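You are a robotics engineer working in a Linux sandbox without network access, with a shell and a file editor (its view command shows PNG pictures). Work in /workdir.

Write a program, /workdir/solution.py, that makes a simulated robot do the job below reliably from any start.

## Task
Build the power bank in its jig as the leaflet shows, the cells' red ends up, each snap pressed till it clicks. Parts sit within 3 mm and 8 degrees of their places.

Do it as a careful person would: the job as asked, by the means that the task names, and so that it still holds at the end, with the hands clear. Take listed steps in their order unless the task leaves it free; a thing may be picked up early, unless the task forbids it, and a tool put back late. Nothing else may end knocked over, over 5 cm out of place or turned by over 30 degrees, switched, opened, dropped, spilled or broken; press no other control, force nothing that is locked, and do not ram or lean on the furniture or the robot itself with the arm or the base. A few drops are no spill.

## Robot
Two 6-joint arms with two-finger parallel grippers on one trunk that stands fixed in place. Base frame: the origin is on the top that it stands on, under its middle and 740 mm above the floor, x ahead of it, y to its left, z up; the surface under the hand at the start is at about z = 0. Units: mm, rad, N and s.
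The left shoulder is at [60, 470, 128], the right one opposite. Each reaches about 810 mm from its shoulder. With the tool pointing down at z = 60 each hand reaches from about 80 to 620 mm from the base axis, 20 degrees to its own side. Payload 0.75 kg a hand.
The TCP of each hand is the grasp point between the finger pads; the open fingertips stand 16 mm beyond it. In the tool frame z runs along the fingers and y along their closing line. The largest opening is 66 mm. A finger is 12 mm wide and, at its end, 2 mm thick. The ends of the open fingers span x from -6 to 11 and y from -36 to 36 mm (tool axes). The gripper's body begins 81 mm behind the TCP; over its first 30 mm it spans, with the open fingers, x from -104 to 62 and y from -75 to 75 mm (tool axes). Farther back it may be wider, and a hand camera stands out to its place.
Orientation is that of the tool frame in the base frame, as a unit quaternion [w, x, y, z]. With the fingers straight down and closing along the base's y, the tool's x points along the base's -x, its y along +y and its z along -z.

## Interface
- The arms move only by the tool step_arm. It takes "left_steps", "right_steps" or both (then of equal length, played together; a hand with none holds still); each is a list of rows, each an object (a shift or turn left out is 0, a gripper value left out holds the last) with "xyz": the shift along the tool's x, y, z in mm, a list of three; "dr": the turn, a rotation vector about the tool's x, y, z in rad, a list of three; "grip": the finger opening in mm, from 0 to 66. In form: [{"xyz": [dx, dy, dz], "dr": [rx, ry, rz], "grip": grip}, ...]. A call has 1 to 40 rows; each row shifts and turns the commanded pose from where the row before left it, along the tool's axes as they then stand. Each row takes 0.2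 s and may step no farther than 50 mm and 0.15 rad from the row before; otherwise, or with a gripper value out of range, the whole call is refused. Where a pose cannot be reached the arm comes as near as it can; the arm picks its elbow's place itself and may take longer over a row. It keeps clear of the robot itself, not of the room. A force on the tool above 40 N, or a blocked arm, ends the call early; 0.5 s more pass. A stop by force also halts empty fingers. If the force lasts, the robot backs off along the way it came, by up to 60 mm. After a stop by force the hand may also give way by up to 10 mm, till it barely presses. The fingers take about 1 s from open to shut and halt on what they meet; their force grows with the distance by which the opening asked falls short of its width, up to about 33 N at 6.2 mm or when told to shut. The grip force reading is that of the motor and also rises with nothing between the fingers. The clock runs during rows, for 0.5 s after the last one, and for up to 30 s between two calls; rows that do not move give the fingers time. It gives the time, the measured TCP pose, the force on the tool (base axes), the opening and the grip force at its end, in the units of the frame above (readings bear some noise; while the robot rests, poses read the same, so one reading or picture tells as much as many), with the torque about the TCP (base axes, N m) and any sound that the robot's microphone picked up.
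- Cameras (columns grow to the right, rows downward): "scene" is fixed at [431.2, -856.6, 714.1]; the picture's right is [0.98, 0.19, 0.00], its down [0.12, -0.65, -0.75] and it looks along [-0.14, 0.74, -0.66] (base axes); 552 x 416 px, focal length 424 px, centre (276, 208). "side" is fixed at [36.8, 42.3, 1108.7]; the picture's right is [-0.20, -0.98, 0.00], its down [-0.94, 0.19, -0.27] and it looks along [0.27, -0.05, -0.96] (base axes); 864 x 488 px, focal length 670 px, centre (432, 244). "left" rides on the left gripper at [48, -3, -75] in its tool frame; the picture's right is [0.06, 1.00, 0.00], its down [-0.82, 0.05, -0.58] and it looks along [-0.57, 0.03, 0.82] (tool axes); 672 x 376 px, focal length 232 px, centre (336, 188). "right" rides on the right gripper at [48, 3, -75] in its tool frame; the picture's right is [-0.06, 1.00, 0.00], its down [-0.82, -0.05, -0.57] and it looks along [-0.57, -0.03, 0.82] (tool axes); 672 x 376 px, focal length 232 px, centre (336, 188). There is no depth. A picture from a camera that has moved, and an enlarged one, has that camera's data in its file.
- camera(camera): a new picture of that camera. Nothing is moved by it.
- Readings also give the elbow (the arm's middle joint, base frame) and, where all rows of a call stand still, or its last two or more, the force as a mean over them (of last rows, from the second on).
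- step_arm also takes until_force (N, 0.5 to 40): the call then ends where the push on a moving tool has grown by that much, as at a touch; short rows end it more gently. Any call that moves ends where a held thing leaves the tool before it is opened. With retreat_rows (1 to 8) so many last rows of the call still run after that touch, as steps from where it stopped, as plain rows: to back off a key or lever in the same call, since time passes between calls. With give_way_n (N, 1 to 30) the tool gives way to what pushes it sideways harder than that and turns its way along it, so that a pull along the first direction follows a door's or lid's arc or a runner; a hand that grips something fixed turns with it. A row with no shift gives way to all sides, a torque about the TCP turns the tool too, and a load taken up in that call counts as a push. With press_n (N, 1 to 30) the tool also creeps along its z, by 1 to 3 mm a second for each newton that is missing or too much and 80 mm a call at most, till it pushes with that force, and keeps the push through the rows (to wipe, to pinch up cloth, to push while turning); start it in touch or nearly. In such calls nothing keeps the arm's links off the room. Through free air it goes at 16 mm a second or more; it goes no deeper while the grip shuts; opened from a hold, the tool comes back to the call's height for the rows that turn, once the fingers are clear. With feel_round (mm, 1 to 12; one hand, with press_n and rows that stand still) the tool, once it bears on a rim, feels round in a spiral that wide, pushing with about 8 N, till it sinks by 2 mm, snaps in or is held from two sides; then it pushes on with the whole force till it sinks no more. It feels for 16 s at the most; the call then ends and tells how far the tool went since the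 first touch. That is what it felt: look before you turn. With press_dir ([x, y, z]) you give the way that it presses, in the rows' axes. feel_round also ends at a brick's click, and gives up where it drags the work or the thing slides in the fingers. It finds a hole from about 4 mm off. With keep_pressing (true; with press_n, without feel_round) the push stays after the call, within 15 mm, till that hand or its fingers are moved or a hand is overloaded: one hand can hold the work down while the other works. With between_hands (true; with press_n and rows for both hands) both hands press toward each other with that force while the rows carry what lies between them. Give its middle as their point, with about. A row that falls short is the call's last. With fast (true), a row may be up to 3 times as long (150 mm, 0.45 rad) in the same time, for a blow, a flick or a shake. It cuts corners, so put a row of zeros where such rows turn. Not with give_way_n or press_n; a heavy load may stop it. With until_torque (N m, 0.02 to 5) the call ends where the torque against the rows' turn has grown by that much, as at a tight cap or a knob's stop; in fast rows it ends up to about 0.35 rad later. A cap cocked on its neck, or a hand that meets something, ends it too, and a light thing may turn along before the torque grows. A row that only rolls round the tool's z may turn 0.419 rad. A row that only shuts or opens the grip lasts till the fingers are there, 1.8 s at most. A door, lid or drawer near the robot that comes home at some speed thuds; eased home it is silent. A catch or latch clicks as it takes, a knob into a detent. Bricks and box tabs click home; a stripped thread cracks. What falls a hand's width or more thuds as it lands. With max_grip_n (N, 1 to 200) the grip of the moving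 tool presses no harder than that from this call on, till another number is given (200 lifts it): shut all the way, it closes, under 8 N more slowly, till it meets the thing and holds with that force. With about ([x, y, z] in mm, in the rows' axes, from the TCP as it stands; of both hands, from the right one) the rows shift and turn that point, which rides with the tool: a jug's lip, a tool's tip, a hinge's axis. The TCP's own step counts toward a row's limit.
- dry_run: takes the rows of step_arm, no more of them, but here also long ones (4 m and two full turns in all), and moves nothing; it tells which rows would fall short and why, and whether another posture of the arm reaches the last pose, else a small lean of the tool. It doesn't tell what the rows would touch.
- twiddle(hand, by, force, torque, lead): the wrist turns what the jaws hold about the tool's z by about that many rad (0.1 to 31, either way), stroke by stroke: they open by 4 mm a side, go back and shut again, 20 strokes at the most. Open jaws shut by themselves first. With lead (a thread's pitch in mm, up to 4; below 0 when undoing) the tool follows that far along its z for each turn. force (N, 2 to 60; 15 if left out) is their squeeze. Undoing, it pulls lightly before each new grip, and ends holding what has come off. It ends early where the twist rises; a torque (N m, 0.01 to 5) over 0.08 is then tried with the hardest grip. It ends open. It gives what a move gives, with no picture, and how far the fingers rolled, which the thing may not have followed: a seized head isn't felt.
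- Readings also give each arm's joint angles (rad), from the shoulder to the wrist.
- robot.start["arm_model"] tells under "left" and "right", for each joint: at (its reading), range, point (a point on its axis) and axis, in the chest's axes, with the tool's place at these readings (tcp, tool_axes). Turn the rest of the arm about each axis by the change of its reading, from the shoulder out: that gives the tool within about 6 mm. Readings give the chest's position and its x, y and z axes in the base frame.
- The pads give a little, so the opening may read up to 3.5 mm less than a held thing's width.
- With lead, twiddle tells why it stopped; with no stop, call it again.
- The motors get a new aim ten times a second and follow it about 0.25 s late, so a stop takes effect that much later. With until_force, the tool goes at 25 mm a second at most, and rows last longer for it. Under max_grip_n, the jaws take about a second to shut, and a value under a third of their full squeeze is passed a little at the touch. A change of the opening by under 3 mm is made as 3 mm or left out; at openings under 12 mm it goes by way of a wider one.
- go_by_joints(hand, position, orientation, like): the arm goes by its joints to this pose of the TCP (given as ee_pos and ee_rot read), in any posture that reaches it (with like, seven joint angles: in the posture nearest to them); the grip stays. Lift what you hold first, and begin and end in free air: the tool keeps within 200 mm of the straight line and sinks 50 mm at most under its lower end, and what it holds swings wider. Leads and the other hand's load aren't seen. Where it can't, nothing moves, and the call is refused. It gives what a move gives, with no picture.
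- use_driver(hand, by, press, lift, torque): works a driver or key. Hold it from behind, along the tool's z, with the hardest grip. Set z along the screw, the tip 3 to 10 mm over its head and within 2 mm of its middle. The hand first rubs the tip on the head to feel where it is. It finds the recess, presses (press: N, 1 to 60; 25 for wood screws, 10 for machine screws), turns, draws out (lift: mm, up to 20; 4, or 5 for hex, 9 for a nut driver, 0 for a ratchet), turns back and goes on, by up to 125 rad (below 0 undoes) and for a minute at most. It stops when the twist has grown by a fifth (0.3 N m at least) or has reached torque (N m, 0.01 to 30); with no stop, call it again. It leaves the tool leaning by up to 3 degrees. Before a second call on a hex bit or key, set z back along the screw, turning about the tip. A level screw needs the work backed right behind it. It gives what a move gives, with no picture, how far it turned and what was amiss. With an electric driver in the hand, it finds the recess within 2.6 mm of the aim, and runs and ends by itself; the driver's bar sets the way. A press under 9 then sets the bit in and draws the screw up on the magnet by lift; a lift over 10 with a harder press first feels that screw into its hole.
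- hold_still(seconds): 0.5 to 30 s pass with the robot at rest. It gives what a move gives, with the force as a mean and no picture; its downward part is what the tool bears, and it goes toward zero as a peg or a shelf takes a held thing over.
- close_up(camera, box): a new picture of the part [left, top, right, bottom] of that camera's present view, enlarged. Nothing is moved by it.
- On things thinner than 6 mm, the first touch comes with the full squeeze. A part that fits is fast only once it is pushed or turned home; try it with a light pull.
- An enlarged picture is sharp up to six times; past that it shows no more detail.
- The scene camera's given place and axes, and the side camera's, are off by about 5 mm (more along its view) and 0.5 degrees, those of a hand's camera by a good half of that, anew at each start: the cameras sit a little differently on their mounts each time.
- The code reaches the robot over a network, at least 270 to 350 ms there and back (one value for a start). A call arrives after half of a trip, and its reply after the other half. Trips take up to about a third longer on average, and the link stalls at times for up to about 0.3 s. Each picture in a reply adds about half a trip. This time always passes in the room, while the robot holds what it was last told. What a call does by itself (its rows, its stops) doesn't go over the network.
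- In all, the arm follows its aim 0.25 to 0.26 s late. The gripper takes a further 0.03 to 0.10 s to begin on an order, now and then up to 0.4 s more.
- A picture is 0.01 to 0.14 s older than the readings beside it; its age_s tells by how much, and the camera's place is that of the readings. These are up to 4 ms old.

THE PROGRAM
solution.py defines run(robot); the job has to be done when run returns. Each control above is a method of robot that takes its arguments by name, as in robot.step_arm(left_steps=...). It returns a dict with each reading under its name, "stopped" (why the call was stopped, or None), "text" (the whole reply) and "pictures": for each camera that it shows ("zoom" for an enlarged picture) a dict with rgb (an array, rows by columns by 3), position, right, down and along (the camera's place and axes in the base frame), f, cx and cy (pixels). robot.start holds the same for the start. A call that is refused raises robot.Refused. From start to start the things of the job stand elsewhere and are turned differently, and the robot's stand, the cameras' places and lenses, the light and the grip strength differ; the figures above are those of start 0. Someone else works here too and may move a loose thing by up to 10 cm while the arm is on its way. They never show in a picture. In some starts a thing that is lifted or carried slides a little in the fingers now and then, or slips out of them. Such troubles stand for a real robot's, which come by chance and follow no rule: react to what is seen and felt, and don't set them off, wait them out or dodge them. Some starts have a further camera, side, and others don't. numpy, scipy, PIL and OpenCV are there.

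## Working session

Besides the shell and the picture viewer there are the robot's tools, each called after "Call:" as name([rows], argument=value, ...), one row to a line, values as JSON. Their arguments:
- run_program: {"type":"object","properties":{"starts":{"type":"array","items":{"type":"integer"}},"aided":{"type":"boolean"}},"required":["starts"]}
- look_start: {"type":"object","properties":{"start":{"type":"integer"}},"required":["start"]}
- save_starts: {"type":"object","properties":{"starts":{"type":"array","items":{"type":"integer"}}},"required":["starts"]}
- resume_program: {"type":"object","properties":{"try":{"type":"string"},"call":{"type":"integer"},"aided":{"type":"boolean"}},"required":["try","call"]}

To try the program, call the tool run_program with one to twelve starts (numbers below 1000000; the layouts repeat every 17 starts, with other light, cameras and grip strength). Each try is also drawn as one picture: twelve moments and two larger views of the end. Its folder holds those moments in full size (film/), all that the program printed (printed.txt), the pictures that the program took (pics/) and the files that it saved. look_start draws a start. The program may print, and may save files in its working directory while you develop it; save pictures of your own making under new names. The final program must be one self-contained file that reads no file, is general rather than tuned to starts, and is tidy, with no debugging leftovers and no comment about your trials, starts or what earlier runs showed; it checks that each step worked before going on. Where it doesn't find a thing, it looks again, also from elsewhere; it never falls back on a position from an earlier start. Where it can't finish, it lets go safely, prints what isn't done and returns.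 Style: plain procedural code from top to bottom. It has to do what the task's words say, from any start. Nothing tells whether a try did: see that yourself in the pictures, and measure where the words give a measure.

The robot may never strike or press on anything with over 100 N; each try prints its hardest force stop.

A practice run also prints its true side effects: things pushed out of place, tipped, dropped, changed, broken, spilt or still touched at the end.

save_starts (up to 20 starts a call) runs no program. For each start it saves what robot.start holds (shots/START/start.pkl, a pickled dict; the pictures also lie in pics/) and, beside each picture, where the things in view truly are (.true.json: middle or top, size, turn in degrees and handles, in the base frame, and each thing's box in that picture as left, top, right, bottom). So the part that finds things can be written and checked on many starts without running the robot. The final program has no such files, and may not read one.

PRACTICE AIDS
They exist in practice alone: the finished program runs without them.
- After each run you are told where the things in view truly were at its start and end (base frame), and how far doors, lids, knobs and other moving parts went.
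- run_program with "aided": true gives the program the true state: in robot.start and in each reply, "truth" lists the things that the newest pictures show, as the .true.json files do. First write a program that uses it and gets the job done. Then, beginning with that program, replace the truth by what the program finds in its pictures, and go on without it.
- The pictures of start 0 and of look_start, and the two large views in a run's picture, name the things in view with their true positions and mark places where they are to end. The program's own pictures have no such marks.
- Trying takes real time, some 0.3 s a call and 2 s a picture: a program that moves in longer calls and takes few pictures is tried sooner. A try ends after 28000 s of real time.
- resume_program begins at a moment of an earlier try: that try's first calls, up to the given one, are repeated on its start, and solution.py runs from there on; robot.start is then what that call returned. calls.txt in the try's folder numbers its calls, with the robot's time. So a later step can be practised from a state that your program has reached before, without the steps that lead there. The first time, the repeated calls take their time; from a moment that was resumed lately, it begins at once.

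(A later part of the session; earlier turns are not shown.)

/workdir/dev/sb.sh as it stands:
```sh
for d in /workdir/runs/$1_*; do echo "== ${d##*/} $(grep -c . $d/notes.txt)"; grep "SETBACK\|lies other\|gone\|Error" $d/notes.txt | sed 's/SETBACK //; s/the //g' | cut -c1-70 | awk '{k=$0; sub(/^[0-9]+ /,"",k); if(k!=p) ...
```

```bash
cd /workdir && cat src/55_find.py src/58_survey.py
```

```text
# ---------------------------------------------------------------- finding things by their colour and outline

GRID = 2.5  # mm for each pixel of a plan of the table


def colour_gap(rgb, colour):
    ratio = np.log((rgb + 20) / (colour + 20))
    level = ratio.mean(-1)
    return ((ratio - level[..., None]) ** 2).sum(-1) + 0.08 * level ** 2


def colour_plan(views, colour, height, ignored=()):
    """A plan of how much the pictures show a colour at a height, with the place of the plan's first pixel."""
    outlines = [at_height(view, np.array(view.rgb.shape[1::-1]) * [(0, 0), (1, 0), (1, 1), (0, 1)], height) for view in views]
    low = np.maximum(np.vstack(outlines).min(0)[:2], (-250, -720))
    size = np.maximum((np.minimum(np.vstack(outlines).max(0)[:2], (850, 720)) - low) / GRID, 8).astype(int)
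    total, seen = np.zeros(size[::-1], np.float32), np.zeros(size[::-1], np.float32)
    colour = np.float32(colour)
    tolerance = 0.4 * max(colour_gap(np.float32(TABLE), colour), colour_gap(np.float32(TABLE), np.float32(STEEL)))
    for view, outline in zip(views, outlines):
        small = cv2.resize(view.rgb, None, fx=0.5, fy=0.5, interpolation=cv2.INTER_AREA).astype(np.float32)
        alike = np.exp(-colour_gap(small, colour) / tolerance).astype(np.float32)
        clear = np.ones_like(alike)
        for points in [apply(item.pose, piece.points) for item in view.fingers + list(ignored) for piece in item.shape.solids]:
            if apply(inverse(view.pose), points)[:, 2].min() > 5:
                cv2.fillConvexPoly(clear, cv2.convexHull(np.round(project(view, points) / 2).astype(np.int32)), 0)
        warp = cv2.getPerspectiveTransform(np.float32(project(view, outline) / 2 - 0.5), np.float32((outline[:, :2] - low) / GRID))
        clear = cv2.erode(clear, np.ones((5, 5)))
        total += cv2.warpPerspective(alike * clear, warp, tuple(size.tolist()))
        seen += cv2.warpPerspective(clear, warp, tuple(size.tolist()))
    return total / np.maximum(seen, 1), low


def table_outline(views):
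    """The convex outline of the table top, as far as the pictures show it."""
    plan, low = colour_plan(views, TABLE, 0)
    rows, columns = np.nonzero(cv2.erode(np.uint8(plan > 0.45), np.ones((7, 7))))
    return low + GRID * cv2.convexHull(np.c_[columns, rows].astype(np.int32))[:, 0]


def open_ground(size, low, scene, aloft=False):
    """A plan that is 1 where a loose thing may lie: on the table, or aloft on the work."""
    plan = np.zeros(size, np.float32)
    outlines = [(corners_of(scene.jig)[:, :2] if aloft else scene.table, 1)]
    outlines += [(corners_of(item)[:, :2], 0) for item in scene.loose]
    for item in [] if aloft else scene.fixtures:
        for piece in item.shape.solids:
            points = apply(item.pose, piece.points)
            if item.shape is LEAFLET:
                points = np.vstack([points, points + 400 * item.pose[:3, 1]])
            if item.shape not in (TRAY, RACK) and points[:, 2].max() > 9:
                outlines.append((points[:, :2], 0))
    for points, value in outlines:
        cv2.fillConvexPoly(plan, cv2.convexHull(np.round((points - low) / GRID).astype(np.int32)), value)
    return plan


def patch_kernel(inner, outer, yaw):
    """Gives the mean over a turned rectangle, less that over its surround; both are (x, y, length, width)."""
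    count = math.ceil((norm(outer[:2]) + norm(outer[2:]) / 2) / GRID)
    x, y = np.meshgrid(*[np.arange(-count, count + 1) * GRID] * 2)
    along, across = x * math.cos(yaw) + y * math.sin(yaw), y * math.cos(yaw) - x * math.sin(yaw)
    inside, within = ((abs(along - r[0]) <= r[2] / 2) & (abs(across - r[1]) <= r[3] / 2) for r in (inner, outer))
    return np.float32(inside / inside.sum() - 0.7 * (within & ~inside) / (within & ~inside).sum())


def patches(plan, free, low, inner, outer, yaws, most):
    """The places and turns at which a rectangle stands out of a plan, the clearest first."""
    scores = np.array([cv2.filter2D(plan, -1, patch_kernel(inner, outer, yaw), borderType=cv2.BORDER_CONSTANT) for yaw in yaws])
    best, found = scores.max(0) * free, []
    while len(found) < most and best.max() > 0.04:
        row, column = np.unravel_index(best.argmax(), best.shape)
        found.append(flat(*(low + GRID * np.array([column, row])), 0, yaws[scores[:, row, column].argmax()]))
        cv2.circle(best, (int(column), int(row)), int(max(0.8 * min(inner[2:]), 16) / GRID), 0, -1)
    return found


def hunches(views, model, rest, scene, known, most):
    """Poses in which the colours that no known thing accounts for suggest that a part lies."""
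    length, width, height = np.ptp(apply(rest, model.corners), axis=0)
    middle = apply(rest, model.middle)[2]
    marks = [(model.colour, middle + (0 if model is CELL else 0.35 * height), np.array([0, 0, length, width]))]
    yaws = [0.0] if abs(length - width) < 2 else np.arange(0, 360 if model is CIRCUIT else 180, 10) * DEG
    if model is CELL and height > 60:
        marks.append((WHITE, middle + height / 2, np.array([0, 0, 13, 13])))
    if model is EMITTER:
        marks.append(((232, 232, 165), middle + height / 2, np.array([0, 0, 10, 10])))
    if model is CIRCUIT:
        marks.append((PORT, middle + height / 2, np.array([-19, 0, 13, 25])))
    poses, aloft = [], middle - height / 2 > 15
    ignored = [item for item in scene.fixtures if item.shape in (MAST, ARM_BASE)] + known + ([] if aloft else scene.built)
    for colour, level, inner in marks:
        plan, low = colour_plan(views, colour, level, ignored)
        free = open_ground(plan.shape, low, scene, aloft)
        poses.append(patches(plan * free, free, low, inner, inner + [0, 0, 20, 20], yaws, most))
    return [found[k] @ rest for k in range(most) for found in poses if k < len(found)]


def fixture_hunches(views, model, scene):
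    length, width, height = model.high - model.low
    plan, low = colour_plan(views, CARD if model is CARTON else TABLE, height if model is not LEAFLET else 0)
    free = open_ground(plan.shape, low, scene)
    if model is CARTON:
        return patches(plan, cv2.dilate(free, np.ones((100, 100))), low, np.array([0, 0, length, width]),
                       np.array([0, 0, length + 40, width + 40]), np.arange(0, 180, 6) * DEG, 1)
    if model is LEAFLET:
        return patches(1 - plan, cv2.erode(free, np.ones((40, 40))), low, np.array([0, 55, length, 110]),
                       np.array([0, 35, length + 40, 150]), np.arange(-130, -49, 2) * DEG, 4)
    for item in scene.fixtures:
        cv2.fillConvexPoly(plan, cv2.convexHull(np.round((corners_of(item)[:, :2] - low) / GRID).astype(np.int32)), 1)
    return patches((1 - plan) * free, free, low, np.array([0, 0, length, width]), np.array([0, 0, length + 30, width + 30]),
                   np.arange(-180, 0, 4) * DEG, 3)


def find_fixture(views, model, scene):
    """Finds one of the large things, which no single picture shows whole; None if it is not there."""
    yaws = [0, math.pi / 2] if model is CARTON else [0]
    best = None
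    for item in [turned(thing(model, pose), yaw) for pose in fixture_hunches(views, model, scene) for yaw in yaws]:
        nearest = sorted(views, key=lambda view: -share_shown(view, item) / pixel_size(view, item))[:5]
        turns = np.array([-20, -13, -6, 0, 6, 13, 20] if model is CARTON else [-3, 0, 3]) * DEG
        item.pose = coarse_search(nearest, item, [], 80 if model in (CARTON, LEAFLET) else 35, turns, 7 if model in (CARTON, LEAFLET) else 5)
        for reach in (16, 8):
            result = fit(nearest, item, [], spread(25, 0.1, 0.01, 8), reach)
            item.pose = result.pose
        item.score = result.quality * min(result.support / 120, 1)
        if item.score > (best.score if best else 0.2):
            best = item
    return best


def share_shown(view, item, others=()):
    points = apply(item.pose, item.shape.samples[::max(1, len(item.shape.samples) // 30), :3])
    pixels = project(view, points)
    shown = in_picture(view, pixels)
    if shown.any():
        shown &= cast(view.pose[:3, 3], rays_of(view, pixels), view.fingers + list(others))[0] > norm(points - view.pose[:3, 3], axis=1) - 3
    return shown.mean()


def colour_match(view, item, others):
    """How well the colours of a thing agree with a picture, from 0 to 1."""
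    outline = project(view, corners_of(item))
    pixels = np.stack(np.meshgrid(*[np.linspace(a, b, 36) for a, b in zip(outline.min(0), outline.max(0))]), -1)
    seen, pixels = read(view.rgb, pixels).reshape(-1, 3).astype(float), pixels.reshape(-1, 2)
    _, colour, owner = cast(view.pose[:3, 3], rays_of(view, pixels), [item] + list(others) + view.fingers)
    own = (owner == 0) & in_picture(view, pixels)
    if own.sum() < 20:
        return 0.0
    glares = (0, 0.15, 0.35, 0.6) if item.shape in (CIRCUIT, EMITTER) else (0, 0.12) if item.shape in (CELL, SLEEVE) else (0,)
    shades = (0.5, 1, 1.8, 2.8) if item.shape is SLEEVE else (1, 1.5) if item.shape is CELL else (1,)
    gaps = [colour_gap(seen[own], shade * colour[own] * (1 - glare) + 235 * glare) for glare in glares for shade in shades]
    return np.exp(-np.min(gaps, axis=0) / 0.05).mean()


def neighbours(item, things, distance=110):
    return [other for other in things if other is not item
            and norm(middle_of(other) - middle_of(item)) < distance + item.shape.radius + other.shape.radius]


def judge(view, item, others, reach, yaws, prior):
    """Searches one picture near a supposed pose; gives the fit with a score from 0 to 1."""
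    step = max(1.0, 1.8 * pixel_size(view, item), reach / 12)
    pose = coarse_search([view], item, others, reach, yaws, step)
    result = fit([view], thing(item.shape, pose), others, prior, 2.5 * step, item.pose)
    result.score = result.quality * math.sqrt(colour_match(view, thing(item.shape, result.pose), others))
    result.evidence = result.score ** 2 * result.support
    return result


def examine(views, item, things, reach, yaws, lean=3.0):
    """Fits a thing near its supposed pose in the pictures that show it best; gives it with a score and its evidence."""
    shares = [share_shown(view, item) for view in views]
    ranked = sorted(range(len(views)), key=lambda k: -shares[k] ** 2 / pixel_size(views[k], item))
    views = [views[k] for k in ranked[:4] if shares[k] >= max(0.3, max(shares) - 0.4)]
    others = neighbours(item, things)
    results = [judge(view, item, others, reach, yaws, spread(reach, 8, lean, 10)) for view in views]
    if not results:
        return Record(shape=item.shape, pose=item.pose, score=0.0, evidence=0.0)
    first = int(np.argmax([result.score for result in results]))
    best, results = results[first], [results[first]]
    for view in views[:first] + views[first + 1:] if best.score > 0.25 else []:
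        doubt = best.covariance + np.diag(spread(1.5, 1, 0.5, 0.5) ** 2)
        results.append(judge(view, thing(item.shape, best.pose), others, 8, [0], doubt))
        if results[-1].score > 0.7 * results[0].score:
            best = results[-1]
    scores = [result.score for result in results]
    return Record(shape=item.shape, pose=best.pose, score=(max(scores) + np.mean(scores)) / 2,
                  evidence=sum(result.evidence for result in results) / len(views))


def flips_of(item):
    """The other poses in which a part fills the same space."""
    axes = (X, Y, Z) if item.shape.repeats == 1 else (X,)
    return [item.pose @ frame(item.shape.middle, turn(axis * math.pi)) @ frame(-item.shape.middle) for axis in axes]


def read_lettering(views, sleeve):
    """Which way up the sleeve is: of the two lines of lettering on a wide side, the longer is nearer to the top."""
    spots = [(side * x, -28.5, z + rise) for z in (49, 35) for side in SIDES for x in range(28, 35) for rise in (-2, 0, 2)]
    lead = 0.0
    for view in sorted(views, key=lambda view: -share_shown(view, sleeve) ** 2 / pixel_size(view, sleeve))[:3]:
        eye = view.pose[:3, 3]
        for pose in equivalents(SLEEVE, judge(view, sleeve, [], 6, [0], spread(4, 4, 1, 2)).pose):
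            points = apply(pose, spots)
            pixels = project(view, points)
            if (in_picture(view, pixels).all() and unit(points[0] - eye) @ pose[:3, 1] > 0.35
                    and (cast(eye, rays_of(view, pixels), view.fingers)[2] < 0).all()):
                lead += read(view.rgb, pixels.reshape(2, -1, 2))[..., 0].mean(1) @ [1, -1]
    note("lettering", lead)
    return sleeve.pose if lead > -12 else flips_of(sleeve)[0]


def overlap(item, other):
    """Whether the middle of either thing lies within the other."""
    return any(clearance(middle_of(a)[None], [b]) < 0 for a, b in ((item, other), (other, item)))


def sightings(scene, views, model, rests, wanted, guesses=(), lean=3.0, enough=0.52):
    """The parts of one kind that the pictures show in the given rests or near the guessed poses, the surest first."""
    things, sure = obstacles(scene), []
    found = [examine(views, thing(model, pose), things, 6, [0], lean) for pose in guesses]
    for rest in rests:
        upright = abs(rest[2, 2]) > 0.7
        quarters = range(2) if model is SLEEVE else [0] if model.repeats > 1 and upright else [0, 2]
        yaws = [0] if model.repeats == ROUND and upright else np.array([-18, -12, -6, 0, 6, 12, 18]) * DEG
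        known = [other for other in scene.loose + sure if other.shape is model or other.shape is CELL]
        for pose in hunches(views, model, rest, scene, known, wanted - len(sure) + (5 if enough < 1 else 1)) if len(sure) < wanted else []:
            item = thing(model, pose)
            if len(sure) < wanted and not any(overlap(item, other) for other in sure):
                reach = 25 if model in (CELL, SLEEVE) else 15
                tries = [examine(views, turned(item, k * math.pi / 2), things + sure, reach, yaws, lean) for k in quarters]
                best = max(tries, key=lambda seen: seen.score)
                if clearance(middle_of(best)[None], scene.built + scene.loose) > -2 and middle_of(best)[2] > -6:
                    found = sorted(found + [best], key=lambda seen: -seen.evidence)
                    found = [a for k, a in enumerate(found) if not any(same_place(a, b) for b in found[:k])]
                    sure = [other for other in found if other.score > enough + 0.12 * (model is DISPLAY)]
    for item in found:
        item.score -= 0.1 * sum(phantom.shape is model and same_place(item, phantom) for phantom in scene.phantoms)
    return sorted(found, key=lambda seen: -seen.score)


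def same_place(item, other):
    return norm(middle_of(item) - middle_of(other)) < max(14, 0.45 * item.shape.radius) or overlap(item, other)

# ---------------------------------------------------------------- getting to know the table

NEEDED = {SLEEVE: 1, UPPER: 1, PLATE: 1, CELL: 8, LOWER: 1, CAP: 1, CIRCUIT: 1, DISPLAY: 1, EMITTER: 1, KNOB: 1}
SMALL = (DISPLAY, EMITTER, KNOB)
# distance, lean, swing and roll of the camera
JIG_VIEWS = [(360, 20, 0, 0), (290, 30, 35, 0), (290, 30, -35, 0), (290, 22, 0, 90), (290, 12, 0, 165), (290, 22, 0, -90), (420, 45, 0, 0)]
SPARE_JIG_VIEWS = [(330, 32, 0, 160), (330, 35, 20, 60), (330, 35, -20, -60), (300, 38, 0, 0)]


def swing_to(arm, joints):
    """A plain swing, for moves high above the table."""
    follow(arm, joint_path(arm, arm.joints, joints))


def sweep(arm, radius, lean):
    """Pictures of the table on a ring round the arm's base."""
    side, views = np.sign(arm.points[1, 1]), []
    for heading in range(-100, 9, 18):
        target = arm.points[1] * [1, 1, 0] + turn(Z * side * heading * DEG) @ X * radius
        swing_to(arm, reach_for(arm, viewpoint(arm, target, 430, lean * DEG, 0, side * 90 * DEG)))
        views.append(look(arm))
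    swing_to(arm, arm.rest)
    return views


def find_jig(scene, views):
    """Finds the jig in the pictures, or else in further ones from other rings."""
    found = spot_jig(views)
    for arm, (radius, lean) in itertools.product(scene.arms, ((540, 28), (340, 0))):
        if not found or found[0].score < 0.3:
            found = spot_jig(sweep(arm, radius, lean))
    if not found or found[0].score < 0.3:
        raise Setback("the jig is not to be seen")
    scene.jig.pose = flat(*found[0].pose[:2, 3], 0, yaw_of(found[0].pose))
    note_jig(scene, found[0])
    adjust(scene)


def calibrate(scene, arm):
    """Looks at the jig from several sides to learn the errors of an arm's readings."""
    views, good = [], 0
    for number, (distance, *angles) in enumerate(JIG_VIEWS + SPARE_JIG_VIEWS):
        joints = joints_for(arm, viewpoint(arm, scene.jig.pose[:3, 3], distance, *np.radians(angles)))
        if joints is None or number >= len(JIG_VIEWS) and good >= 6:
            continue
        swing_to(arm, joints)
        views.append(look(arm))
        result = fit_jig(views[-1], scene.jig.pose, 25)
        if result.score < 0.4:
            result = max([result] + spot_jig(views[-1:]), key=lambda found: found.score)
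        if result.score > 0.33:
            note_jig(scene, result)
            adjust(scene)
            good += 1
    swing_to(arm, arm.rest)
    note("calibrated", arm.name, good, len(views), arm.errors / DEG * np.r_[[1] * 6, [DEG] * 3, 1, 1])
    if good < 3:
        raise Setback("the %s hand's camera does not make out the jig" % arm.name)
    return views


def missing(scene, model):
    return NEEDED[model] - sum(item.shape is model for item in scene.loose + scene.built)


def add_part(scene, views, item):
    if item.shape is SLEEVE:
        item.pose = read_lettering(views, item)
    scene.loose.append(item)


def look_over(scene, place, distance, swings):
    """Pictures of a place from several sides, taken by the nearer arm if it can."""
    views, things = [], obstacles(scene)
    arms = sorted(scene.arms, key=lambda arm: norm(arm.points[1] - place))
    for swing in swings:
        for scale, arm, lean in itertools.product((1, 1.3, 1.7), arms, (25, 12, 0, 38, -15, 50)):
            joints = joints_for(arm, viewpoint(arm, place, scale * distance, lean * DEG, swing * DEG))
            if joints is not None and headroom(arm, joints, things) > 20:
                travel(scene, arm, joints)
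                views.append(look(arm))
                break
    return views


def survey(scene):
    """Calibrates the arms and finds the jig, the furniture and the parts."""
    swing_to(scene.arms[1], scene.arms[1].rest)
    views = []
    for arm in scene.arms:
        own = sweep(arm, 430, 12)
        fit_mount(arm, own)
        views += own
    find_jig(scene, views)
    for arm in scene.arms:
        views += calibrate(scene, arm)
    views = [place_view(view) for view in views]
    scene.table = table_outline(views)
    for model in (LEAFLET, CARTON, RACK, TRAY):
        item = find_fixture(views, model, scene)
        scene.fixtures += [item] if item else []
        if item and model is TRAY:
            views += look_over(scene, item.pose[:3, 3], 270, (-25, 25))
    for model, wanted in NEEDED.items():
        rotations = ON_SIDE[:1] if model is SLEEVE else UPRIGHT + ON_SIDE[:1] if model is CELL else UPRIGHT
        rests = [raised(resting(model, rotation), 10 if model in SMALL + (PLATE,) else 0) for rotation in rotations]
        for item in sightings(scene, views, model, rests, wanted)[:wanted]:
            if item.score > 0.33:
                add_part(scene, views, item)
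    note("found", [(i.shape.name[:5], round(float(i.score), 2)) for i in scene.loose + scene.fixtures[4:]])
    for model in NEEDED:
        search(scene, model, scene.jig.pose[:3, 3])


# ---------------------------------------------------------------- looking for parts that are not where they were

def review(scene, views, place):
    """Forgets the loose parts round a place that new pictures do not bear out."""
    for item in [item for item in scene.loose if norm((middle_of(item) - place)[:2]) < 150]:
        others = neighbours(item, obstacles(scene))
        clear = [view for view in views if share_shown(view, item, others) > 0.8]
        if clear and examine(clear, item, others, 7, [0]).score < 0.22:
            note("gone", item.shape.name, middle_of(item))
            scene.loose.remove(item)


def pick_out(scene, views, model, heights, guesses):
    """Adds a missing part to the scene if the pictures show it in any rest, and closer ones agree."""
    rests = [raised(resting(model, rotation), height) for height in heights for rotation in FALLEN_RESTS[model]]
    for item in sightings(scene, views, model, rests, 1, guesses, lean=6)[:3]:
        note("candidate", model.name, item.score, middle_of(item), round(tilt_of(item.pose) / DEG), view=views[0] if item.score > 0.27 else None, items=[item])
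        if item.score > 0.27:
            close = look_over(scene, middle_of(item), 190, (-30, 30))
            floor = min(heights, key=lambda height: abs(corners_of(item)[:, 2].min() - height))
            rests = [raised(resting(model, rotation), floor) for rotation in FALLEN_RESTS[model]]
            for best in sightings(scene, close, model, rests, 1, [item.pose, *guesses], lean=10, enough=1)[:1] if close else []:
                note("closer", model.name, best.score, middle_of(best), round(tilt_of(best.pose) / DEG), view=close[0], items=[best])
                if best.score > 0.4:
                    add_part(scene, close, best)
                    return


def search(scene, model, place, heights=(), guesses=()):
    """Looks for a missing part round a place, then farther and farther away; heights are those of the work's top."""
    table = np.float32(scene.table)
    spots = [np.array([x, y, 10.0]) for x in range(-90, 600, 165) for y in range(-525, 526, 210)
             if cv2.pointPolygonTest(table, (x, y), True) > -40 and math.hypot(x - 60, abs(y) - 470) > 130]
    for spot in [np.r_[place[:2], 10.0]] + sorted(spots, key=lambda spot: norm(spot - place)):
        if missing(scene, model) <= 0:
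            return
        views = look_over(scene, spot, 330, (-20, 20))
        if views:
            review(scene, views, spot)
            on_work = norm((spot - scene.jig.pose[:3, 3])[:2]) < 180
            for lost in [model] + [other for other in NEEDED if other is not model and missing(scene, other) > 0]:
                own = lost is model
                pick_out(scene, views, lost, [3] + list(heights if own and on_work else ()), guesses if own else ())
```

```bash
cd /workdir && bash dev/sb.sh 025; ls runs | tail -20; cat dev/tr.py dev/calls.py
```

```text
== 025_start51 348

== 025_start52 358

== 025_start53 346
502 no way to move sleeve; 
== 025_start54 416
337 upper spacer is not where it was; 361 upper spacer slipped out of hand; 590 sleeve is not to be made out in hand; 625 sleeve slipped out of hand; 
== 025_start55 348
382 upper spacer has slid to fingertips; 528 charging circuit is not in its place; 540 no way to move torch emitter; 586 gone charge display [483.4 -11.2  -0.6]; 594 no way to move torch emitter; 637 torch emitter is not where it was; 664 no way to move torch emitter; 687 torch emitter is not where it was; 717 no way to move torch emitter; 
== 025_start56 440
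308 cell slipped out of hand; 420 charging circuit is not where it was; 585 sleeve does not go home; 750 red knob does not go home; 
== 025_start57 375

== 025_start58 501
573 sleeve does not go in; 721 sleeve does not go home; 742 sleeve slipped out of hand; 776 right arm was stopped: True; 
== 025_start59 401
197 cell slipped out of hand; 487 torch emitter has slid to fingertips; 506 torch emitter is not to be seen in its seat; 525 torch emitter is not where it was; 679 top cap has slid to fingertips; 
== 025_start60 514
572 sleeve does not go in; 
== 025_start61 521
584 sleeve does not go in; 
== 025_start63 380

021_start41
021_start43
021_start47
021_start48
021_start49
022_start47
023_start47
024_start47
025_start51
025_start52
025_start53
025_start54
025_start55
025_start56
025_start57
025_start58
025_start59
025_start60
025_start61
025_start63
import sys,pickle,glob,numpy as np
# tr.py run name first last : true track of things whose name contains `name`
d=glob.glob('/workdir/runs/%s*'%sys.argv[1])[0]; L=pickle.load(open(d+'/log.pkl','rb')); a,b=int(sys.argv[3]),int(sys.argv[4]); seen=set()
for i,(n,k,r) in enumerate(L):
    for t in r.get('truth') or []:
        if sys.argv[2] in t['name']:
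            key=(t['name'],*(np.array(t['centre'])//3),t['tilt']//3)
            if key not in seen and a<=i<=b: print(i,t['name'],t['centre'],t['yaw'],t['tilt'])
            seen.add(key)
import sys,pickle,glob,numpy as np
d=glob.glob('/workdir/runs/%s*'%sys.argv[1])[0]; L=pickle.load(open(d+'/log.pkl','rb'))
for i in range(int(sys.argv[2]),int(sys.argv[3])+1):
    n,k,r=L[i]; h='left' if 'left_steps' in k or k.get('hand')=='left' else 'right'
    if h+'_ee_pos' in r and n!='close_up': print(i,n[:4],h[0],len(k.get(h+'_steps',[])),r['t'],r[h+'_ee_pos'],r[h+'_opening'],r[h+'_force'],(r['stopped'] or '')[:70],r.get('heard') or '')
```

```bash
cd /workdir && for s in 58 60 61; do echo == $s; awk '$1>=490' runs/025_start$s/notes.txt | grep -v "^[0-9]* *sight\|flips\|letter" | cut -c1-150 | grep "plan\|over\|sunk\|SETB\|down\|press\|seated" | head -42; done
```

```text
== 58
499 over [-0.3  0.5  4.2] [0.2, 0.0, 0.5]
500 sunk [-0.5  0.6 -0.4] [-0.6, -1.8, 4.9] None
500 down [-0.5  0.6  1.6] [-0.6, -1.8, 4.9]
501   press 10 [216.3 -63.2  85.3] [2.0, 4.1, 7.7] None None
502   press 16 [216.  -63.8  84.2] [4.2, 6.1, 15.4] snap None
503 pressed [-1.2 -0.1  0.4] 1
507 seated 0.96 [ 0.2 -0.2  0.1 -0.4 -0.6  1.2] #134
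508 plan sleeve right 75.90 seat [34, 56] 0 68
518 plan sleeve right 68.80 seat [56] 0 69
533 over [0.6 0.6 6.1] [1.7, 0.9, 0.1]
534 sunk [-0.1  0.1 -3.4] [-0.1, -1.6, 1.7] None
539 over [0.7 1.3 4.5] [0.5, -1.2, -2.1]
540 sunk [-0.3  0.3 -0.2] [0.6, -1.0, 4.7] None
541 sunk more [-0.6  0.4 -0.3] [-0.6, -3.0, 5.7] None
546 over [0.4 0.2 3.4] [-0.2, -0.2, -2.4]
547 sunk [-0.9  0.1 -0.6] [-1.4, -2.8, 2.8] None
548 sunk more [-1.4 -0.  -1.2] [-3.5, -5.2, 4.4] None
555 over [0.6 1.1 3.9] [-1.8, -1.0, -2.2]
556 sunk [-0.2  0.6 -0.2] [-1.7, -2.6, 2.0] None
557 sunk more [-0.3  0.9 -0.4] [-1.1, -3.2, 6.4] None
562 over [0.7 0.6 3.3] [-3.3, -4.6, -1.7]
563 sunk [ 0.   0.  -0.4] [-4.3, -7.8, 4.8] None
564 sunk more [-0.4 -0.1 -0.5] [-1.0, -3.2, 6.5] None
570 over [0.1 0.7 2.7] [-2.1, -1.6, -2.8]
571 sunk [-0.4  0.7 -0.1] [0.1, -1.3, 5.9] None
572 sunk more [-1.2  1.  -0.7] [2.4, 2.3, 6.8] None
573 SETBACK the sleeve does not go in
574 plan sleeve right 69.03 seat [58] 0 71
586 over [0.3 0.1 3.4] [6.2, 8.7, -1.4]
587 sunk [ 0.5 -0.7 -4.8] [0.8, 0.9, 2.0] None
591 over [0.2 0.8 3.2] [1.3, 0.6, 2.6]
592 sunk [-3.1  0.4 -1.1] [-0.6, -2.0, 8.3] None
593 sunk more [-3.8  0.7 -1.3] [1.5, 2.1, 8.5] None
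600 over [0.9 0.3 4.4] [1.0, 4.6, -0.8]
601 sunk [1.1 0.2 3.2] [-3.6, -3.8, 7.3] None
602 sunk more [0.8 0.  3.2] [-7.2, -7.0, 7.2] None
607 over [1.3 1.3 5.6] [3.0, 4.2, -0.2]
608 sunk [ 0.5 -0.   1.4] [-3.7, -6.4, 9.0] None
609 sunk more [0.3 0.  1.4] [-2.4, -3.3, 7.8] None
614 over [0.5 0.1 3. ] [1.8, 1.6, -2.0]
615 sunk [-0.2  0.1  0.3] [-3.4, -3.3, 5.2] None
616 sunk more [-0.5  0.3  0.2] [-3.6, -4.1, 5.7] None
== 60
490 seated 0.98 [ 0.4  0.3  0.8 -0.3 -0.2 -0.4] #131
497   press 12 [272.5 -16.8  95.9] [1.6, 2.5, 7.9] None None
498   press 20 [271.8 -18.9  95.2] [1.2, 2.8, 15.0] snap None
503 seated 0.95 [ 0.2 -0.1  0.3 -0.6 -0.8  0.1] #134
504 plan sleeve right 76.43 seat [34, 56] 0 71
513 plan sleeve right 69.47 seat [56] 0 72
527 over [-0.2 -0.1  3.9] [-0.6, -4.3, -2.2]
528 sunk [-0.5  0.4 -2.7] [-0.1, -2.1, 1.0] None
536 over [ 2.3  2.8 12.3] [-0.3, -2.3, -0.3]
537 sunk [ 4.2  3.1 10.7] [-3.4, -6.8, 14.4] None
538 sunk more [ 4.3  3.2 10.8] [-1.4, -0.3, 10.6] None
547 over [0.9 1.2 6.3] [2.3, -2.3, -0.3]
548 sunk [0.7 1.1 2. ] [-0.5, -7.7, 7.7] None
549 sunk more [0.8 0.9 1.9] [-0.7, -7.7, 8.8] None
555 over [-0.5  0.6  2.7] [0.6, -2.6, -1.8]
556 sunk [0.5 0.2 1. ] [-2.4, -3.5, 8.1] None
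557 sunk more [ 0.6 -0.3  0.6] [-0.7, -4.6, 5.7] None
562 over [0.1 0.4 4.1] [-0.7, -4.5, -2.3]
563 sunk [1.2 0.6 0.9] [-2.1, -6.4, 7.6] None
564 sunk more [1.6 0.7 0.8] [-0.4, -4.1, 5.7] None
569 over [-0.1  0.9  5.6] [-1.1, -0.3, -0.7]
570 sunk [-0.   0.3  0.6] [-1.1, -4.9, 6.1] None
571 sunk more [0.2 0.3 0.5] [-1.0, -6.0, 6.0] None
572 SETBACK the sleeve does not go in
573 plan sleeve right 70.22 seat [57] 0 73
587 over [0.4 0.3 4.3] [0.4, 1.3, 0.2]
588 sunk [-0.1 -0.7 -5.8] [0.2, -3.2, -0.2] None
593 over [0.5 0.8 2.2] [0.5, -2.3, -2.1]
594 sunk [0.9 1.2 0.2] [-1.3, -8.2, 7.2] None
595 sunk more [1.2 1.2 0.2] [-2.5, -5.8, 6.4] None
600 over [0.  1.  5.9] [-0.1, 1.9, -1.3]
601 sunk [-0.   0.4  0.5] [-0.3, -5.6, 3.7] None
602 sunk more [0.  0.2 0.4] [-1.1, -6.6, 4.5] None
607 over [0.4 1.2 4.4] [-0.6, 0.2, -1.5]
608 sunk [0.4 1.7 0.6] [-3.0, -5.6, 7.1] None
609 sunk more [0.8 1.5 0.3] [-1.5, -6.8, 6.1] None
617 over [0.2 0.5 5.5] [0.1, -3.4, -0.7]
618 sunk [ 0.9 -0.   0.3] [-1.0, -6.8, 6.0] None
619 sunk more [1.2 0.1 0.2] [-0.8, -5.5, 5.5] None
624 over [0.2 0.9 5.8] [0.4, -2.0, -2.0]
625 sunk [ 0.8 -0.2  0.3] [-0.7, -1.8, 5.2] None
626 sunk more [ 1.  -0.2  0.3] [-0.6, -0.7, 5.9] None
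== 61
498 over [0.7 0.3 5.8] [-1.0, -1.0, -1.0]
499 sunk [ 0.3  0.2 -0.9] [-3.4, -5.2, 2.5] None
499 down [0.3 0.2 1.1] [-3.4, -5.2, 2.5]
499 pressed [0.3 0.2 1.1] 0
503 seated 0.99 [ 0.6 -0.3  1.  -1.  -0.3  0. ] #128
511   press 12 [320.3 -71.1  97. ] [3.8, 6.7, 11.9] None None
512   press 20 [319.3 -72.9  96.3] [4.7, 7.8, 16.7] snap None
517 seated 0.97 [ 0.4 -0.3  0.4 -1.3 -0.9  0.3] #131
518 plan sleeve right 76.25 seat [34, 56] 0 63
528 plan sleeve right 69.15 seat [56] 0 64
545 over [0.6 0.4 5. ] [-0.6, 1.6, 0.0]
546 sunk [-0.6 -1.2 -4.6] [-0.9, -3.3, 0.0] None
552 over [0.2 1.2 4.5] [0.3, -1.3, -0.8]
553 sunk [ 1.   1.  -0.8] [-1.3, -1.7, 5.3] None
554 sunk more [ 1.   1.  -0.9] [-1.5, -3.3, 6.5] None
560 over [-0.1  0.8  3.5] [-0.4, -3.4, -2.2]
561 sunk [ 0.1  0.6 -1. ] [-1.4, -2.4, 4.4] None
562 sunk more [ 0.3  0.6 -1.2] [-1.5, -4.7, 4.6] None
568 over [0.6 0.6 4.9] [-0.2, -3.3, -1.4]
569 sunk [ 0.7  0.3 -0.6] [-1.4, -5.9, 5.1] None
570 sunk more [ 1.  0. -1.] [-2.1, -5.9, 4.0] None
574 over [0.1 1.2 4.1] [-1.0, 1.2, 2.1]
575 sunk [ 1.2  0.4 -1. ] [-1.6, -2.3, 4.3] None
576 sunk more [ 1.2  0.3 -1.3] [-0.8, -0.2, 6.3] None
581 over [-0.3  0.9  3.2] [-0.7, -3.5, -2.4]
582 sunk [ 0.2  1.  -0.7] [-1.5, -4.4, 5.6] None
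583 sunk more [ 0.4  1.1 -0.8] [-1.5, -4.2, 5.8] None
584 SETBACK the sleeve does not go in
585 plan sleeve right 69.46 seat [58] 0 66
602 over [0.2 0.3 3.7] [-0.8, -0.5, -2.9]
603 sunk [ 0.2 -0.  -3.3] [-0.4, -4.1, -0.2] None
610 over [0.3 1.5 4.2] [0.4, 1.0, -0.2]
611 sunk [ 0.3  1.3 -0.9] [-1.2, -0.5, 5.6] None
612 sunk more [ 1.2  0.8 -1.2] [-1.1, -4.4, 5.9] None
616 over [0.  1.3 4.5] [-0.6, 0.5, 1.5]
617 sunk [ 0.9  0.7 -1. ] [-0.3, -0.2, 6.0] None
618 sunk more [ 1.3  0.6 -1.2] [-1.6, -1.6, 6.7] None
623 over [0.2 0.9 4.2] [1.1, -1.3, -1.3]
624 sunk [-0.2 -0.1 -1.2] [-0.1, -1.4, 4.4] None
625 sunk more [ 0.3 -0.1 -1.5] [-1.2, -1.4, 5.3] None
629 over [0.4 1.2 4.2] [-0.2, -0.2, 1.8]
630 sunk [ 0.1  1.  -0.7] [-2.2, -2.3, 5.8] None
```

```bash
cd /workdir && for s in 51 52 54 56 57 59 63; do echo == $s; sed -n '/plan sleeve/,/plan top/p' runs/025_start$s/notes.txt | cut -c1-130 | grep "plan\|sunk\|SETB\|down\|press\|seated\|touch" | head -24; done
```

```text
== 51
489 plan sleeve right 75.69 seat [34, 56] 0 64
500 plan sleeve right 69.30 seat [56] 0 65
517 sunk [ 0.1 -0.9 -3.5] [-0.3, -2.5, 0.1] None
523 sunk [ 0.1 -1.  -3.7] [0.1, -4.0, 1.9] None
524 down [ 0.2  0.1 -0.3] [-0.5, 2.0, 3.3]
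524 pressed [ 0.2  0.1 -0.3] 0
528 seated 0.71 [-0.5  0.9  0.2  0.3  0.4 -1.3] #140
534 touch [ 0.2 -1.1  0.1] [-1.2, -1.8, 5.4]
535   press 12 [ 293.7 -102.4   99.4] [4.8, 6.9, 13.5] None None
536   press 20 [ 292.6 -102.3   99.1] [3.8, 6.6, 17.5] snap None
541 seated 0.99 [-0.3 -1.1 -1.1 -0.5  0.1 -0.1] #143
542 plan top cap right 18.83 seat [12, 11] 0 67
== 52
514 plan sleeve right 78.07 seat [34, 56] 0 69
526 plan sleeve right 69.34 seat [56] 0 69
541 sunk [-0.1 -0.1 -5.8] [-0.8, -0.9, 0.8] None
548 sunk [ 2.4 -0.7 -2.3] [-0.9, -3.4, 4.6] None
549 down [4.5 0.3 2.5] [-0.3, -2.7, 12.5]
549 pressed [4.5 0.3 2.5] 0
553 seated 0.74 [-1.1  0.6 -0.1 -0.3  0.4  1.4] #143
561 touch [ 0.9 -0.1  0.8] [-2.0, -1.3, 6.4]
562   press 12 [ 297.6 -102.2  102.1] [1.0, 0.8, 8.7] None None
563   press 20 [ 297.3 -102.5  101.1] [3.3, 4.3, 17.5] snap None
568 seated 0.93 [-0.3  0.  -1.7  0.8  0.1 -0.1] #146
569 plan top cap right 17.51 seat [0, 0] 0 71
== 54
546 plan sleeve right 75.08 seat [34, 56] 0 73
557 plan sleeve right 69.31 seat [56] 0 74
573 sunk [-0.1 -0.1 -3.4] [-2.1, -2.7, 0.6] None
579 sunk [-35.5   5.5  17. ] [0.1, -5.5, 22.5] None
580 sunk more [-34.5   4.7  15.8] [4.9, -2.1, 18.0] None
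586 sunk [-8.9  6.7 14.4] [-4.1, -6.8, 24.9] None
587 sunk more [-9.2  7.1 13.7] [-0.3, -2.2, 15.0] None
590 SETBACK the sleeve is not to be made out in the hand
591 plan sleeve right 66.04 seat [25] 0 77
593 SETBACK the sleeve is not to be made out in the hand
594 plan sleeve right 66.04 seat [25] 0 78
596 SETBACK the sleeve is not to be made out in the hand
597 plan sleeve right 66.04 seat [25] 0 78
599 SETBACK the sleeve is not to be made out in the hand
615 plan sleeve right 75.63 seat [35, 56] 0 84
624 plan sleeve right 69.44 seat [56] 0 85
625 SETBACK the sleeve slipped out of the hand
636 plan sleeve right 15.98 seat [1, 0] 0 88
645 plan sleeve right 14.70 seat [0] 0 88
665 sunk [ 0.2  0.6 -3.9] [-1.7, -4.2, -1.3] None
672 sunk [ 0.2 -0.5 -3.7] [-1.7, -6.6, -1.5] None
673 down [0.4 0.2 0.5] [3.8, 8.1, 1.5]
674   press 10 [217.8 -52.5  17. ] [-1.7, -4.9, 2.4] None None
675   press 16 [217.8 -52.7  16.9] [0.1, -0.4, 7.9] None None
== 56
547 plan sleeve right 76.82 seat [34, 56] 0 77
559 plan sleeve right 69.35 seat [56] 0 77
574 sunk [ 0.   0.8 -3.5] [-0.4, -6.0, -1.4] None
580 sunk [ 1.2 -0.4 -2.4] [-1.1, -6.4, 2.3] None
581 down [0.4 0.1 0.3] [-0.7, -1.4, 2.7]
581 pressed [0.4 0.1 0.3] 0
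585 seated 0.72 [ 2.5  3.9 -1.1  0.1 -0.1 -0.8] #150
585 SETBACK the sleeve does not go home
595 plan sleeve right 16.66 seat [12, 11] 0 82
609 plan sleeve right 15.00 seat [11] 0 83
622 sunk [-1.3 -1.8 -7.3] [-3.9, -5.1, -2.8] None
629 sunk [-0.7  0.8 -2.8] [-1.7, -2.5, 1.0] None
630 down [ 0.1  0.7 -0.8] [2.2, 3.4, 8.2]
631   press 10 [310.3 -51.1  16.8] [2.4, 6.9, 10.5] None None
632   press 16 [310.4 -52.2  16.3] [4.1, 10.8, 13.0] None None
633   press 22 [310.  -52.   16.1] [7.8, 21.0, 18.3] snap None
634 pressed [ 0.1 -0.7 -1.3] 1
638 seated 0.96 [-0.7 -0.2 -2.   0.4 -0.5  0.8] #163
639 plan top cap right 19.42 seat [0, 0] 0 86
== 57
528 plan sleeve right 76.09 seat [34, 56] 0 68
539 plan sleeve right 69.20 seat [56] 0 69
559 sunk [-0.3  0.7 -5.3] [-0.5, -3.6, 0.5] None
567 sunk [ 0.5 -0.6 -2.3] [-1.1, -3.4, 2.1] None
568 down [ 0.1 -0.   0.4] [-1.8, -10.3, 1.9]
568 pressed [ 0.1 -0.   0.4] 0
572 seated 0.66 [-0.8  1.5  0.2 -0.2  0.3  0.1] #148
578 touch [ 0.9 -0.2  0.4] [-2.0, -4.3, 4.9]
579   press 12 [346.  -51.1 101.2] [4.3, 4.7, 10.9] None None
580   press 20 [344.6 -52.3 100.4] [6.3, 6.4, 13.6] snap None
585 seated 0.92 [-0.9 -0.4 -0.7 -0.3 -0.2  0.2] #151
586 plan top cap right 17.82 seat [11, 11] 0 71
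== 59
611 plan sleeve right 77.71 seat [34, 56] 0 85
623 plan sleeve right 69.40 seat [56] 0 85
638 sunk [ 0.3 -0.6 -6. ] [0.1, -0.5, 0.4] None
645 sunk [ 0.1 -0.4 -5.7] [-1.1, -7.2, 2.6] None
646 down [1.1 0.9 0.2] [0.2, 0.9, 4.8]
646 pressed [1.1 0.9 0.2] 0
650 seated 0.77 [-0.5  0.8  0.5 -0.2 -0.1 -0.2] #169
658 touch [-0.7  1.1  0.5] [-2.2, -5.7, 2.3]
659   press 12 [289.9 -51.7 100.6] [5.0, 6.6, 11.3] None None
660   press 20 [288.4 -53.3  99.3] [4.6, 7.1, 17.0] snap None
665 seated 0.88 [-0.3 -1.1 -1.1  0.1  0.1  0.2] #172
666 plan top cap right 18.25 seat [1, 0] 0 87
== 63
503 plan sleeve right 76.17 seat [34, 56] 0 63
513 plan sleeve right 69.25 seat [56] 0 64
530 sunk [ 0.3  0.6 -4.5] [0.0, -3.9, -0.9] None
539 sunk [ 0.6  0.5 -0.3] [-1.1, -2.5, 3.6] None
540 sunk more [ 0.9  0.6 -0.5] [-2.8, -3.3, 4.6] None
548 sunk [ 0.5  1.1 -0.8] [-0.7, -3.6, 3.1] None
549 sunk more [ 0.8  1.2 -0.8] [-1.5, -3.4, 4.7] None
556 sunk [ 0.5  0.4 -0.6] [-1.9, -0.7, 3.7] None
557 sunk more [ 1.3  0.3 -0.8] [-0.7, -1.9, 3.7] None
563 sunk [ 0.3 -0.2 -1.9] [0.2, -1.4, 1.9] None
564 sunk more [ 0.3 -1.5 -4.9] [0.0, -2.7, 2.0] None
565 down [ 0.4 -0.5  1.1] [1.6, 1.1, 3.5]
565 pressed [ 0.4 -0.5  1.1] 0
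569 seated 0.72 [-1.6  0.2  0.6 -0.4 -0.1 -0.2] #146
576 touch [0.5 0.7 0.7] [0.3, 0.6, 6.4]
577   press 12 [348.8 -50.5 101.8] [3.1, 5.7, 11.5] None None
578   press 20 [347.7 -51.6 100.9] [8.1, 11.8, 20.5] snap None
583 seated 0.96 [-0.7  0.  -1.4  0.4 -0.2  0.8] #149
584 plan top cap right 18.62 seat [11, 11] 0 67
```

```bash
cd /workdir && for s in 58 60 61; do echo == $s; sed -n '/plan sleeve/,/plan top/p' runs/025_start$s/notes.txt | cut -c1-130 | grep "plan\|sunk\|SETB\|down\|press\|seated\|touch" | tail -22; done
```

```text
== 58
695   press 33 [178.3 -51.2 100. ] [0.5, 8.5, 26.0] None None
696   press 38 [178.3 -51.2  99.9] [0.8, 13.2, 34.9] None None
697   press 46 [178.  -50.6 100.5] [0.1, -2.7, 3.7] None stopped in row 3 (right hand): the force on the tool passed its limit at 
703 seated 0.98 [ 0.2  0.4 -0.5  0.5  0.3  0.3] #184
709 touch [0.4 0.7 0.6] [-0.8, -1.2, 6.8]
710   press 12 [181.8 -49.6 100.5] [1.8, 5.3, 10.3] None None
711   press 20 [180.1 -50.4  99.7] [1.3, 7.2, 17.3] None None
712   press 27 [179.9 -50.6  99.6] [2.2, 8.6, 25.1] None None
713   press 33 [179.8 -50.6  99.5] [1.6, 9.7, 32.5] None None
714   press 38 [179.6 -50.8  99.5] [1.2, 8.6, 34.2] None None
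715   press 46 [177.2 -48.3 100.6] [-0.8, 1.3, 4.1] None stopped in row 3 (right hand): the force on the tool passed its limit at 
721 seated 0.97 [ 0.3  0.6 -0.2  0.8  0.3  0.6] #187
721 SETBACK the sleeve does not go home
731 plan sleeve right 16.17 seat [1, 0] 0 80
741 plan sleeve right 14.70 seat [1] 0 81
742 SETBACK the sleeve slipped out of the hand
757 seated 0.97 [ 0.1 -1.6  1.1 -1.3 -0.3  0.6] #196
764 touch [-0.6  1.   0.8] [-0.9, -3.9, 3.0]
765   press 12 [236.4 -48.9 101.9] [4.7, 7.3, 11.1] None None
766   press 20 [234.7 -50.4 100.5] [5.2, 7.5, 16.1] snap None
771 seated 0.98 [ 0.2 -0.6 -1.2 -0.2  0.3  0.3] #199
772 plan top cap right 18.56 seat [1, 0] 0 86
== 60
708 sunk [ 1.5 -0.   0.3] [-2.0, -4.1, 7.4] None
709 sunk more [1.8 0.2 0.3] [-2.2, -5.5, 6.6] None
715 sunk [1.1 1.  0.4] [-0.4, -5.7, 4.5] None
716 sunk more [1.5 1.5 0.2] [0.7, -0.1, 5.2] None
724 sunk [ 0.7 -0.3  0.1] [-0.3, -4.4, 5.1] None
725 sunk more [ 1.2 -0.1 -0.1] [0.1, -3.7, 5.6] None
731 sunk [ 1.4 -0.3 -0.1] [-0.4, -5.2, 4.1] None
732 sunk more [ 1.7 -0.1 -0.2] [-0.2, -4.0, 5.2] None
733 SETBACK the sleeve does not go in
750 plan sleeve right 76.71 seat [46, 44] 0 82
761 plan sleeve right 67.67 seat [44] 0 83
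777 sunk [-0.4 -0.3 -4.5] [-0.6, -4.5, -1.3] None
785 sunk [-0.1  0.2 -2.7] [-0.2, -1.0, 0.9] None
786 down [ 0.8  0.7 -0.3] [-0.9, 2.2, 2.7]
786 pressed [ 0.8  0.7 -0.3] 0
790 seated 0.79 [-0.7  0.2 -0.  -0.2  0.3  0.5] #206
797 touch [ 1.4 -0.4  1. ] [2.6, -4.1, 8.9]
798   press 12 [295.5  -1.3 102.3] [5.4, -9.4, 13.7] None None
799   press 20 [295.    0.1 102.3] [5.9, -7.6, 18.3] None None
800   press 27 [293.7   0.2 101.6] [7.9, -14.8, 24.7] snap None
805 seated 0.93 [-0.2 -0.7 -0.8 -0.1  0.3  0. ] #209
806 plan top cap right 18.66 seat [14, 11] 0 88
== 61
727 sunk more [ 0.7  0.1 -0.3] [-1.3, -4.3, 5.7] None
737 sunk [ 0.3  0.5 -0.3] [-1.0, -3.6, 5.0] None
738 sunk more [ 0.6  1.  -0.3] [-1.3, -2.2, 6.3] None
745 sunk [ 0.2  0.4 -0.2] [-0.8, -0.4, 4.0] None
746 sunk more [ 0.6  0.3 -0.5] [-0.9, -1.6, 4.9] None
747 SETBACK the sleeve does not go in
763 plan sleeve right 76.40 seat [34, 56] 0 74
775 plan sleeve right 69.32 seat [56] 0 75
793 sunk [ 0.3  0.7 -5.2] [-2.1, -5.6, 0.9] None
800 sunk [ 1.2  0.6 -1.1] [0.7, 1.5, 5.5] None
801 sunk more [ 1.4  0.4 -1.2] [-0.3, -4.6, 5.0] None
812 sunk [ 0.4  1.9 -0.7] [-0.4, -2.8, 3.8] None
813 sunk more [ 0.1  1.6 -1.5] [-0.6, -2.3, 5.2] None
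818 sunk [ 1.8 -0.8 -2.8] [0.2, -1.8, 3.2] None
819 down [3.7 0.1 0.5] [1.0, 5.0, 6.4]
819 pressed [3.7 0.1 0.5] 0
823 seated 0.60 [ 0.6  1.8 -0.   0.   0.1  1.6] #207
829 touch [0.1 1.8 1.4] [-0.6, -2.3, 6.5]
830   press 12 [341.8 -53.6 102.6] [5.4, 8.4, 14.1] None None
831   press 20 [340.6 -55.1 101.5] [8.4, 11.2, 17.3] snap None
836 seated 0.92 [ 0.3 -1.2 -1.5 -0.2 -0.   0.2] #210
837 plan top cap right 17.87 seat [12, 11] 0 78
```

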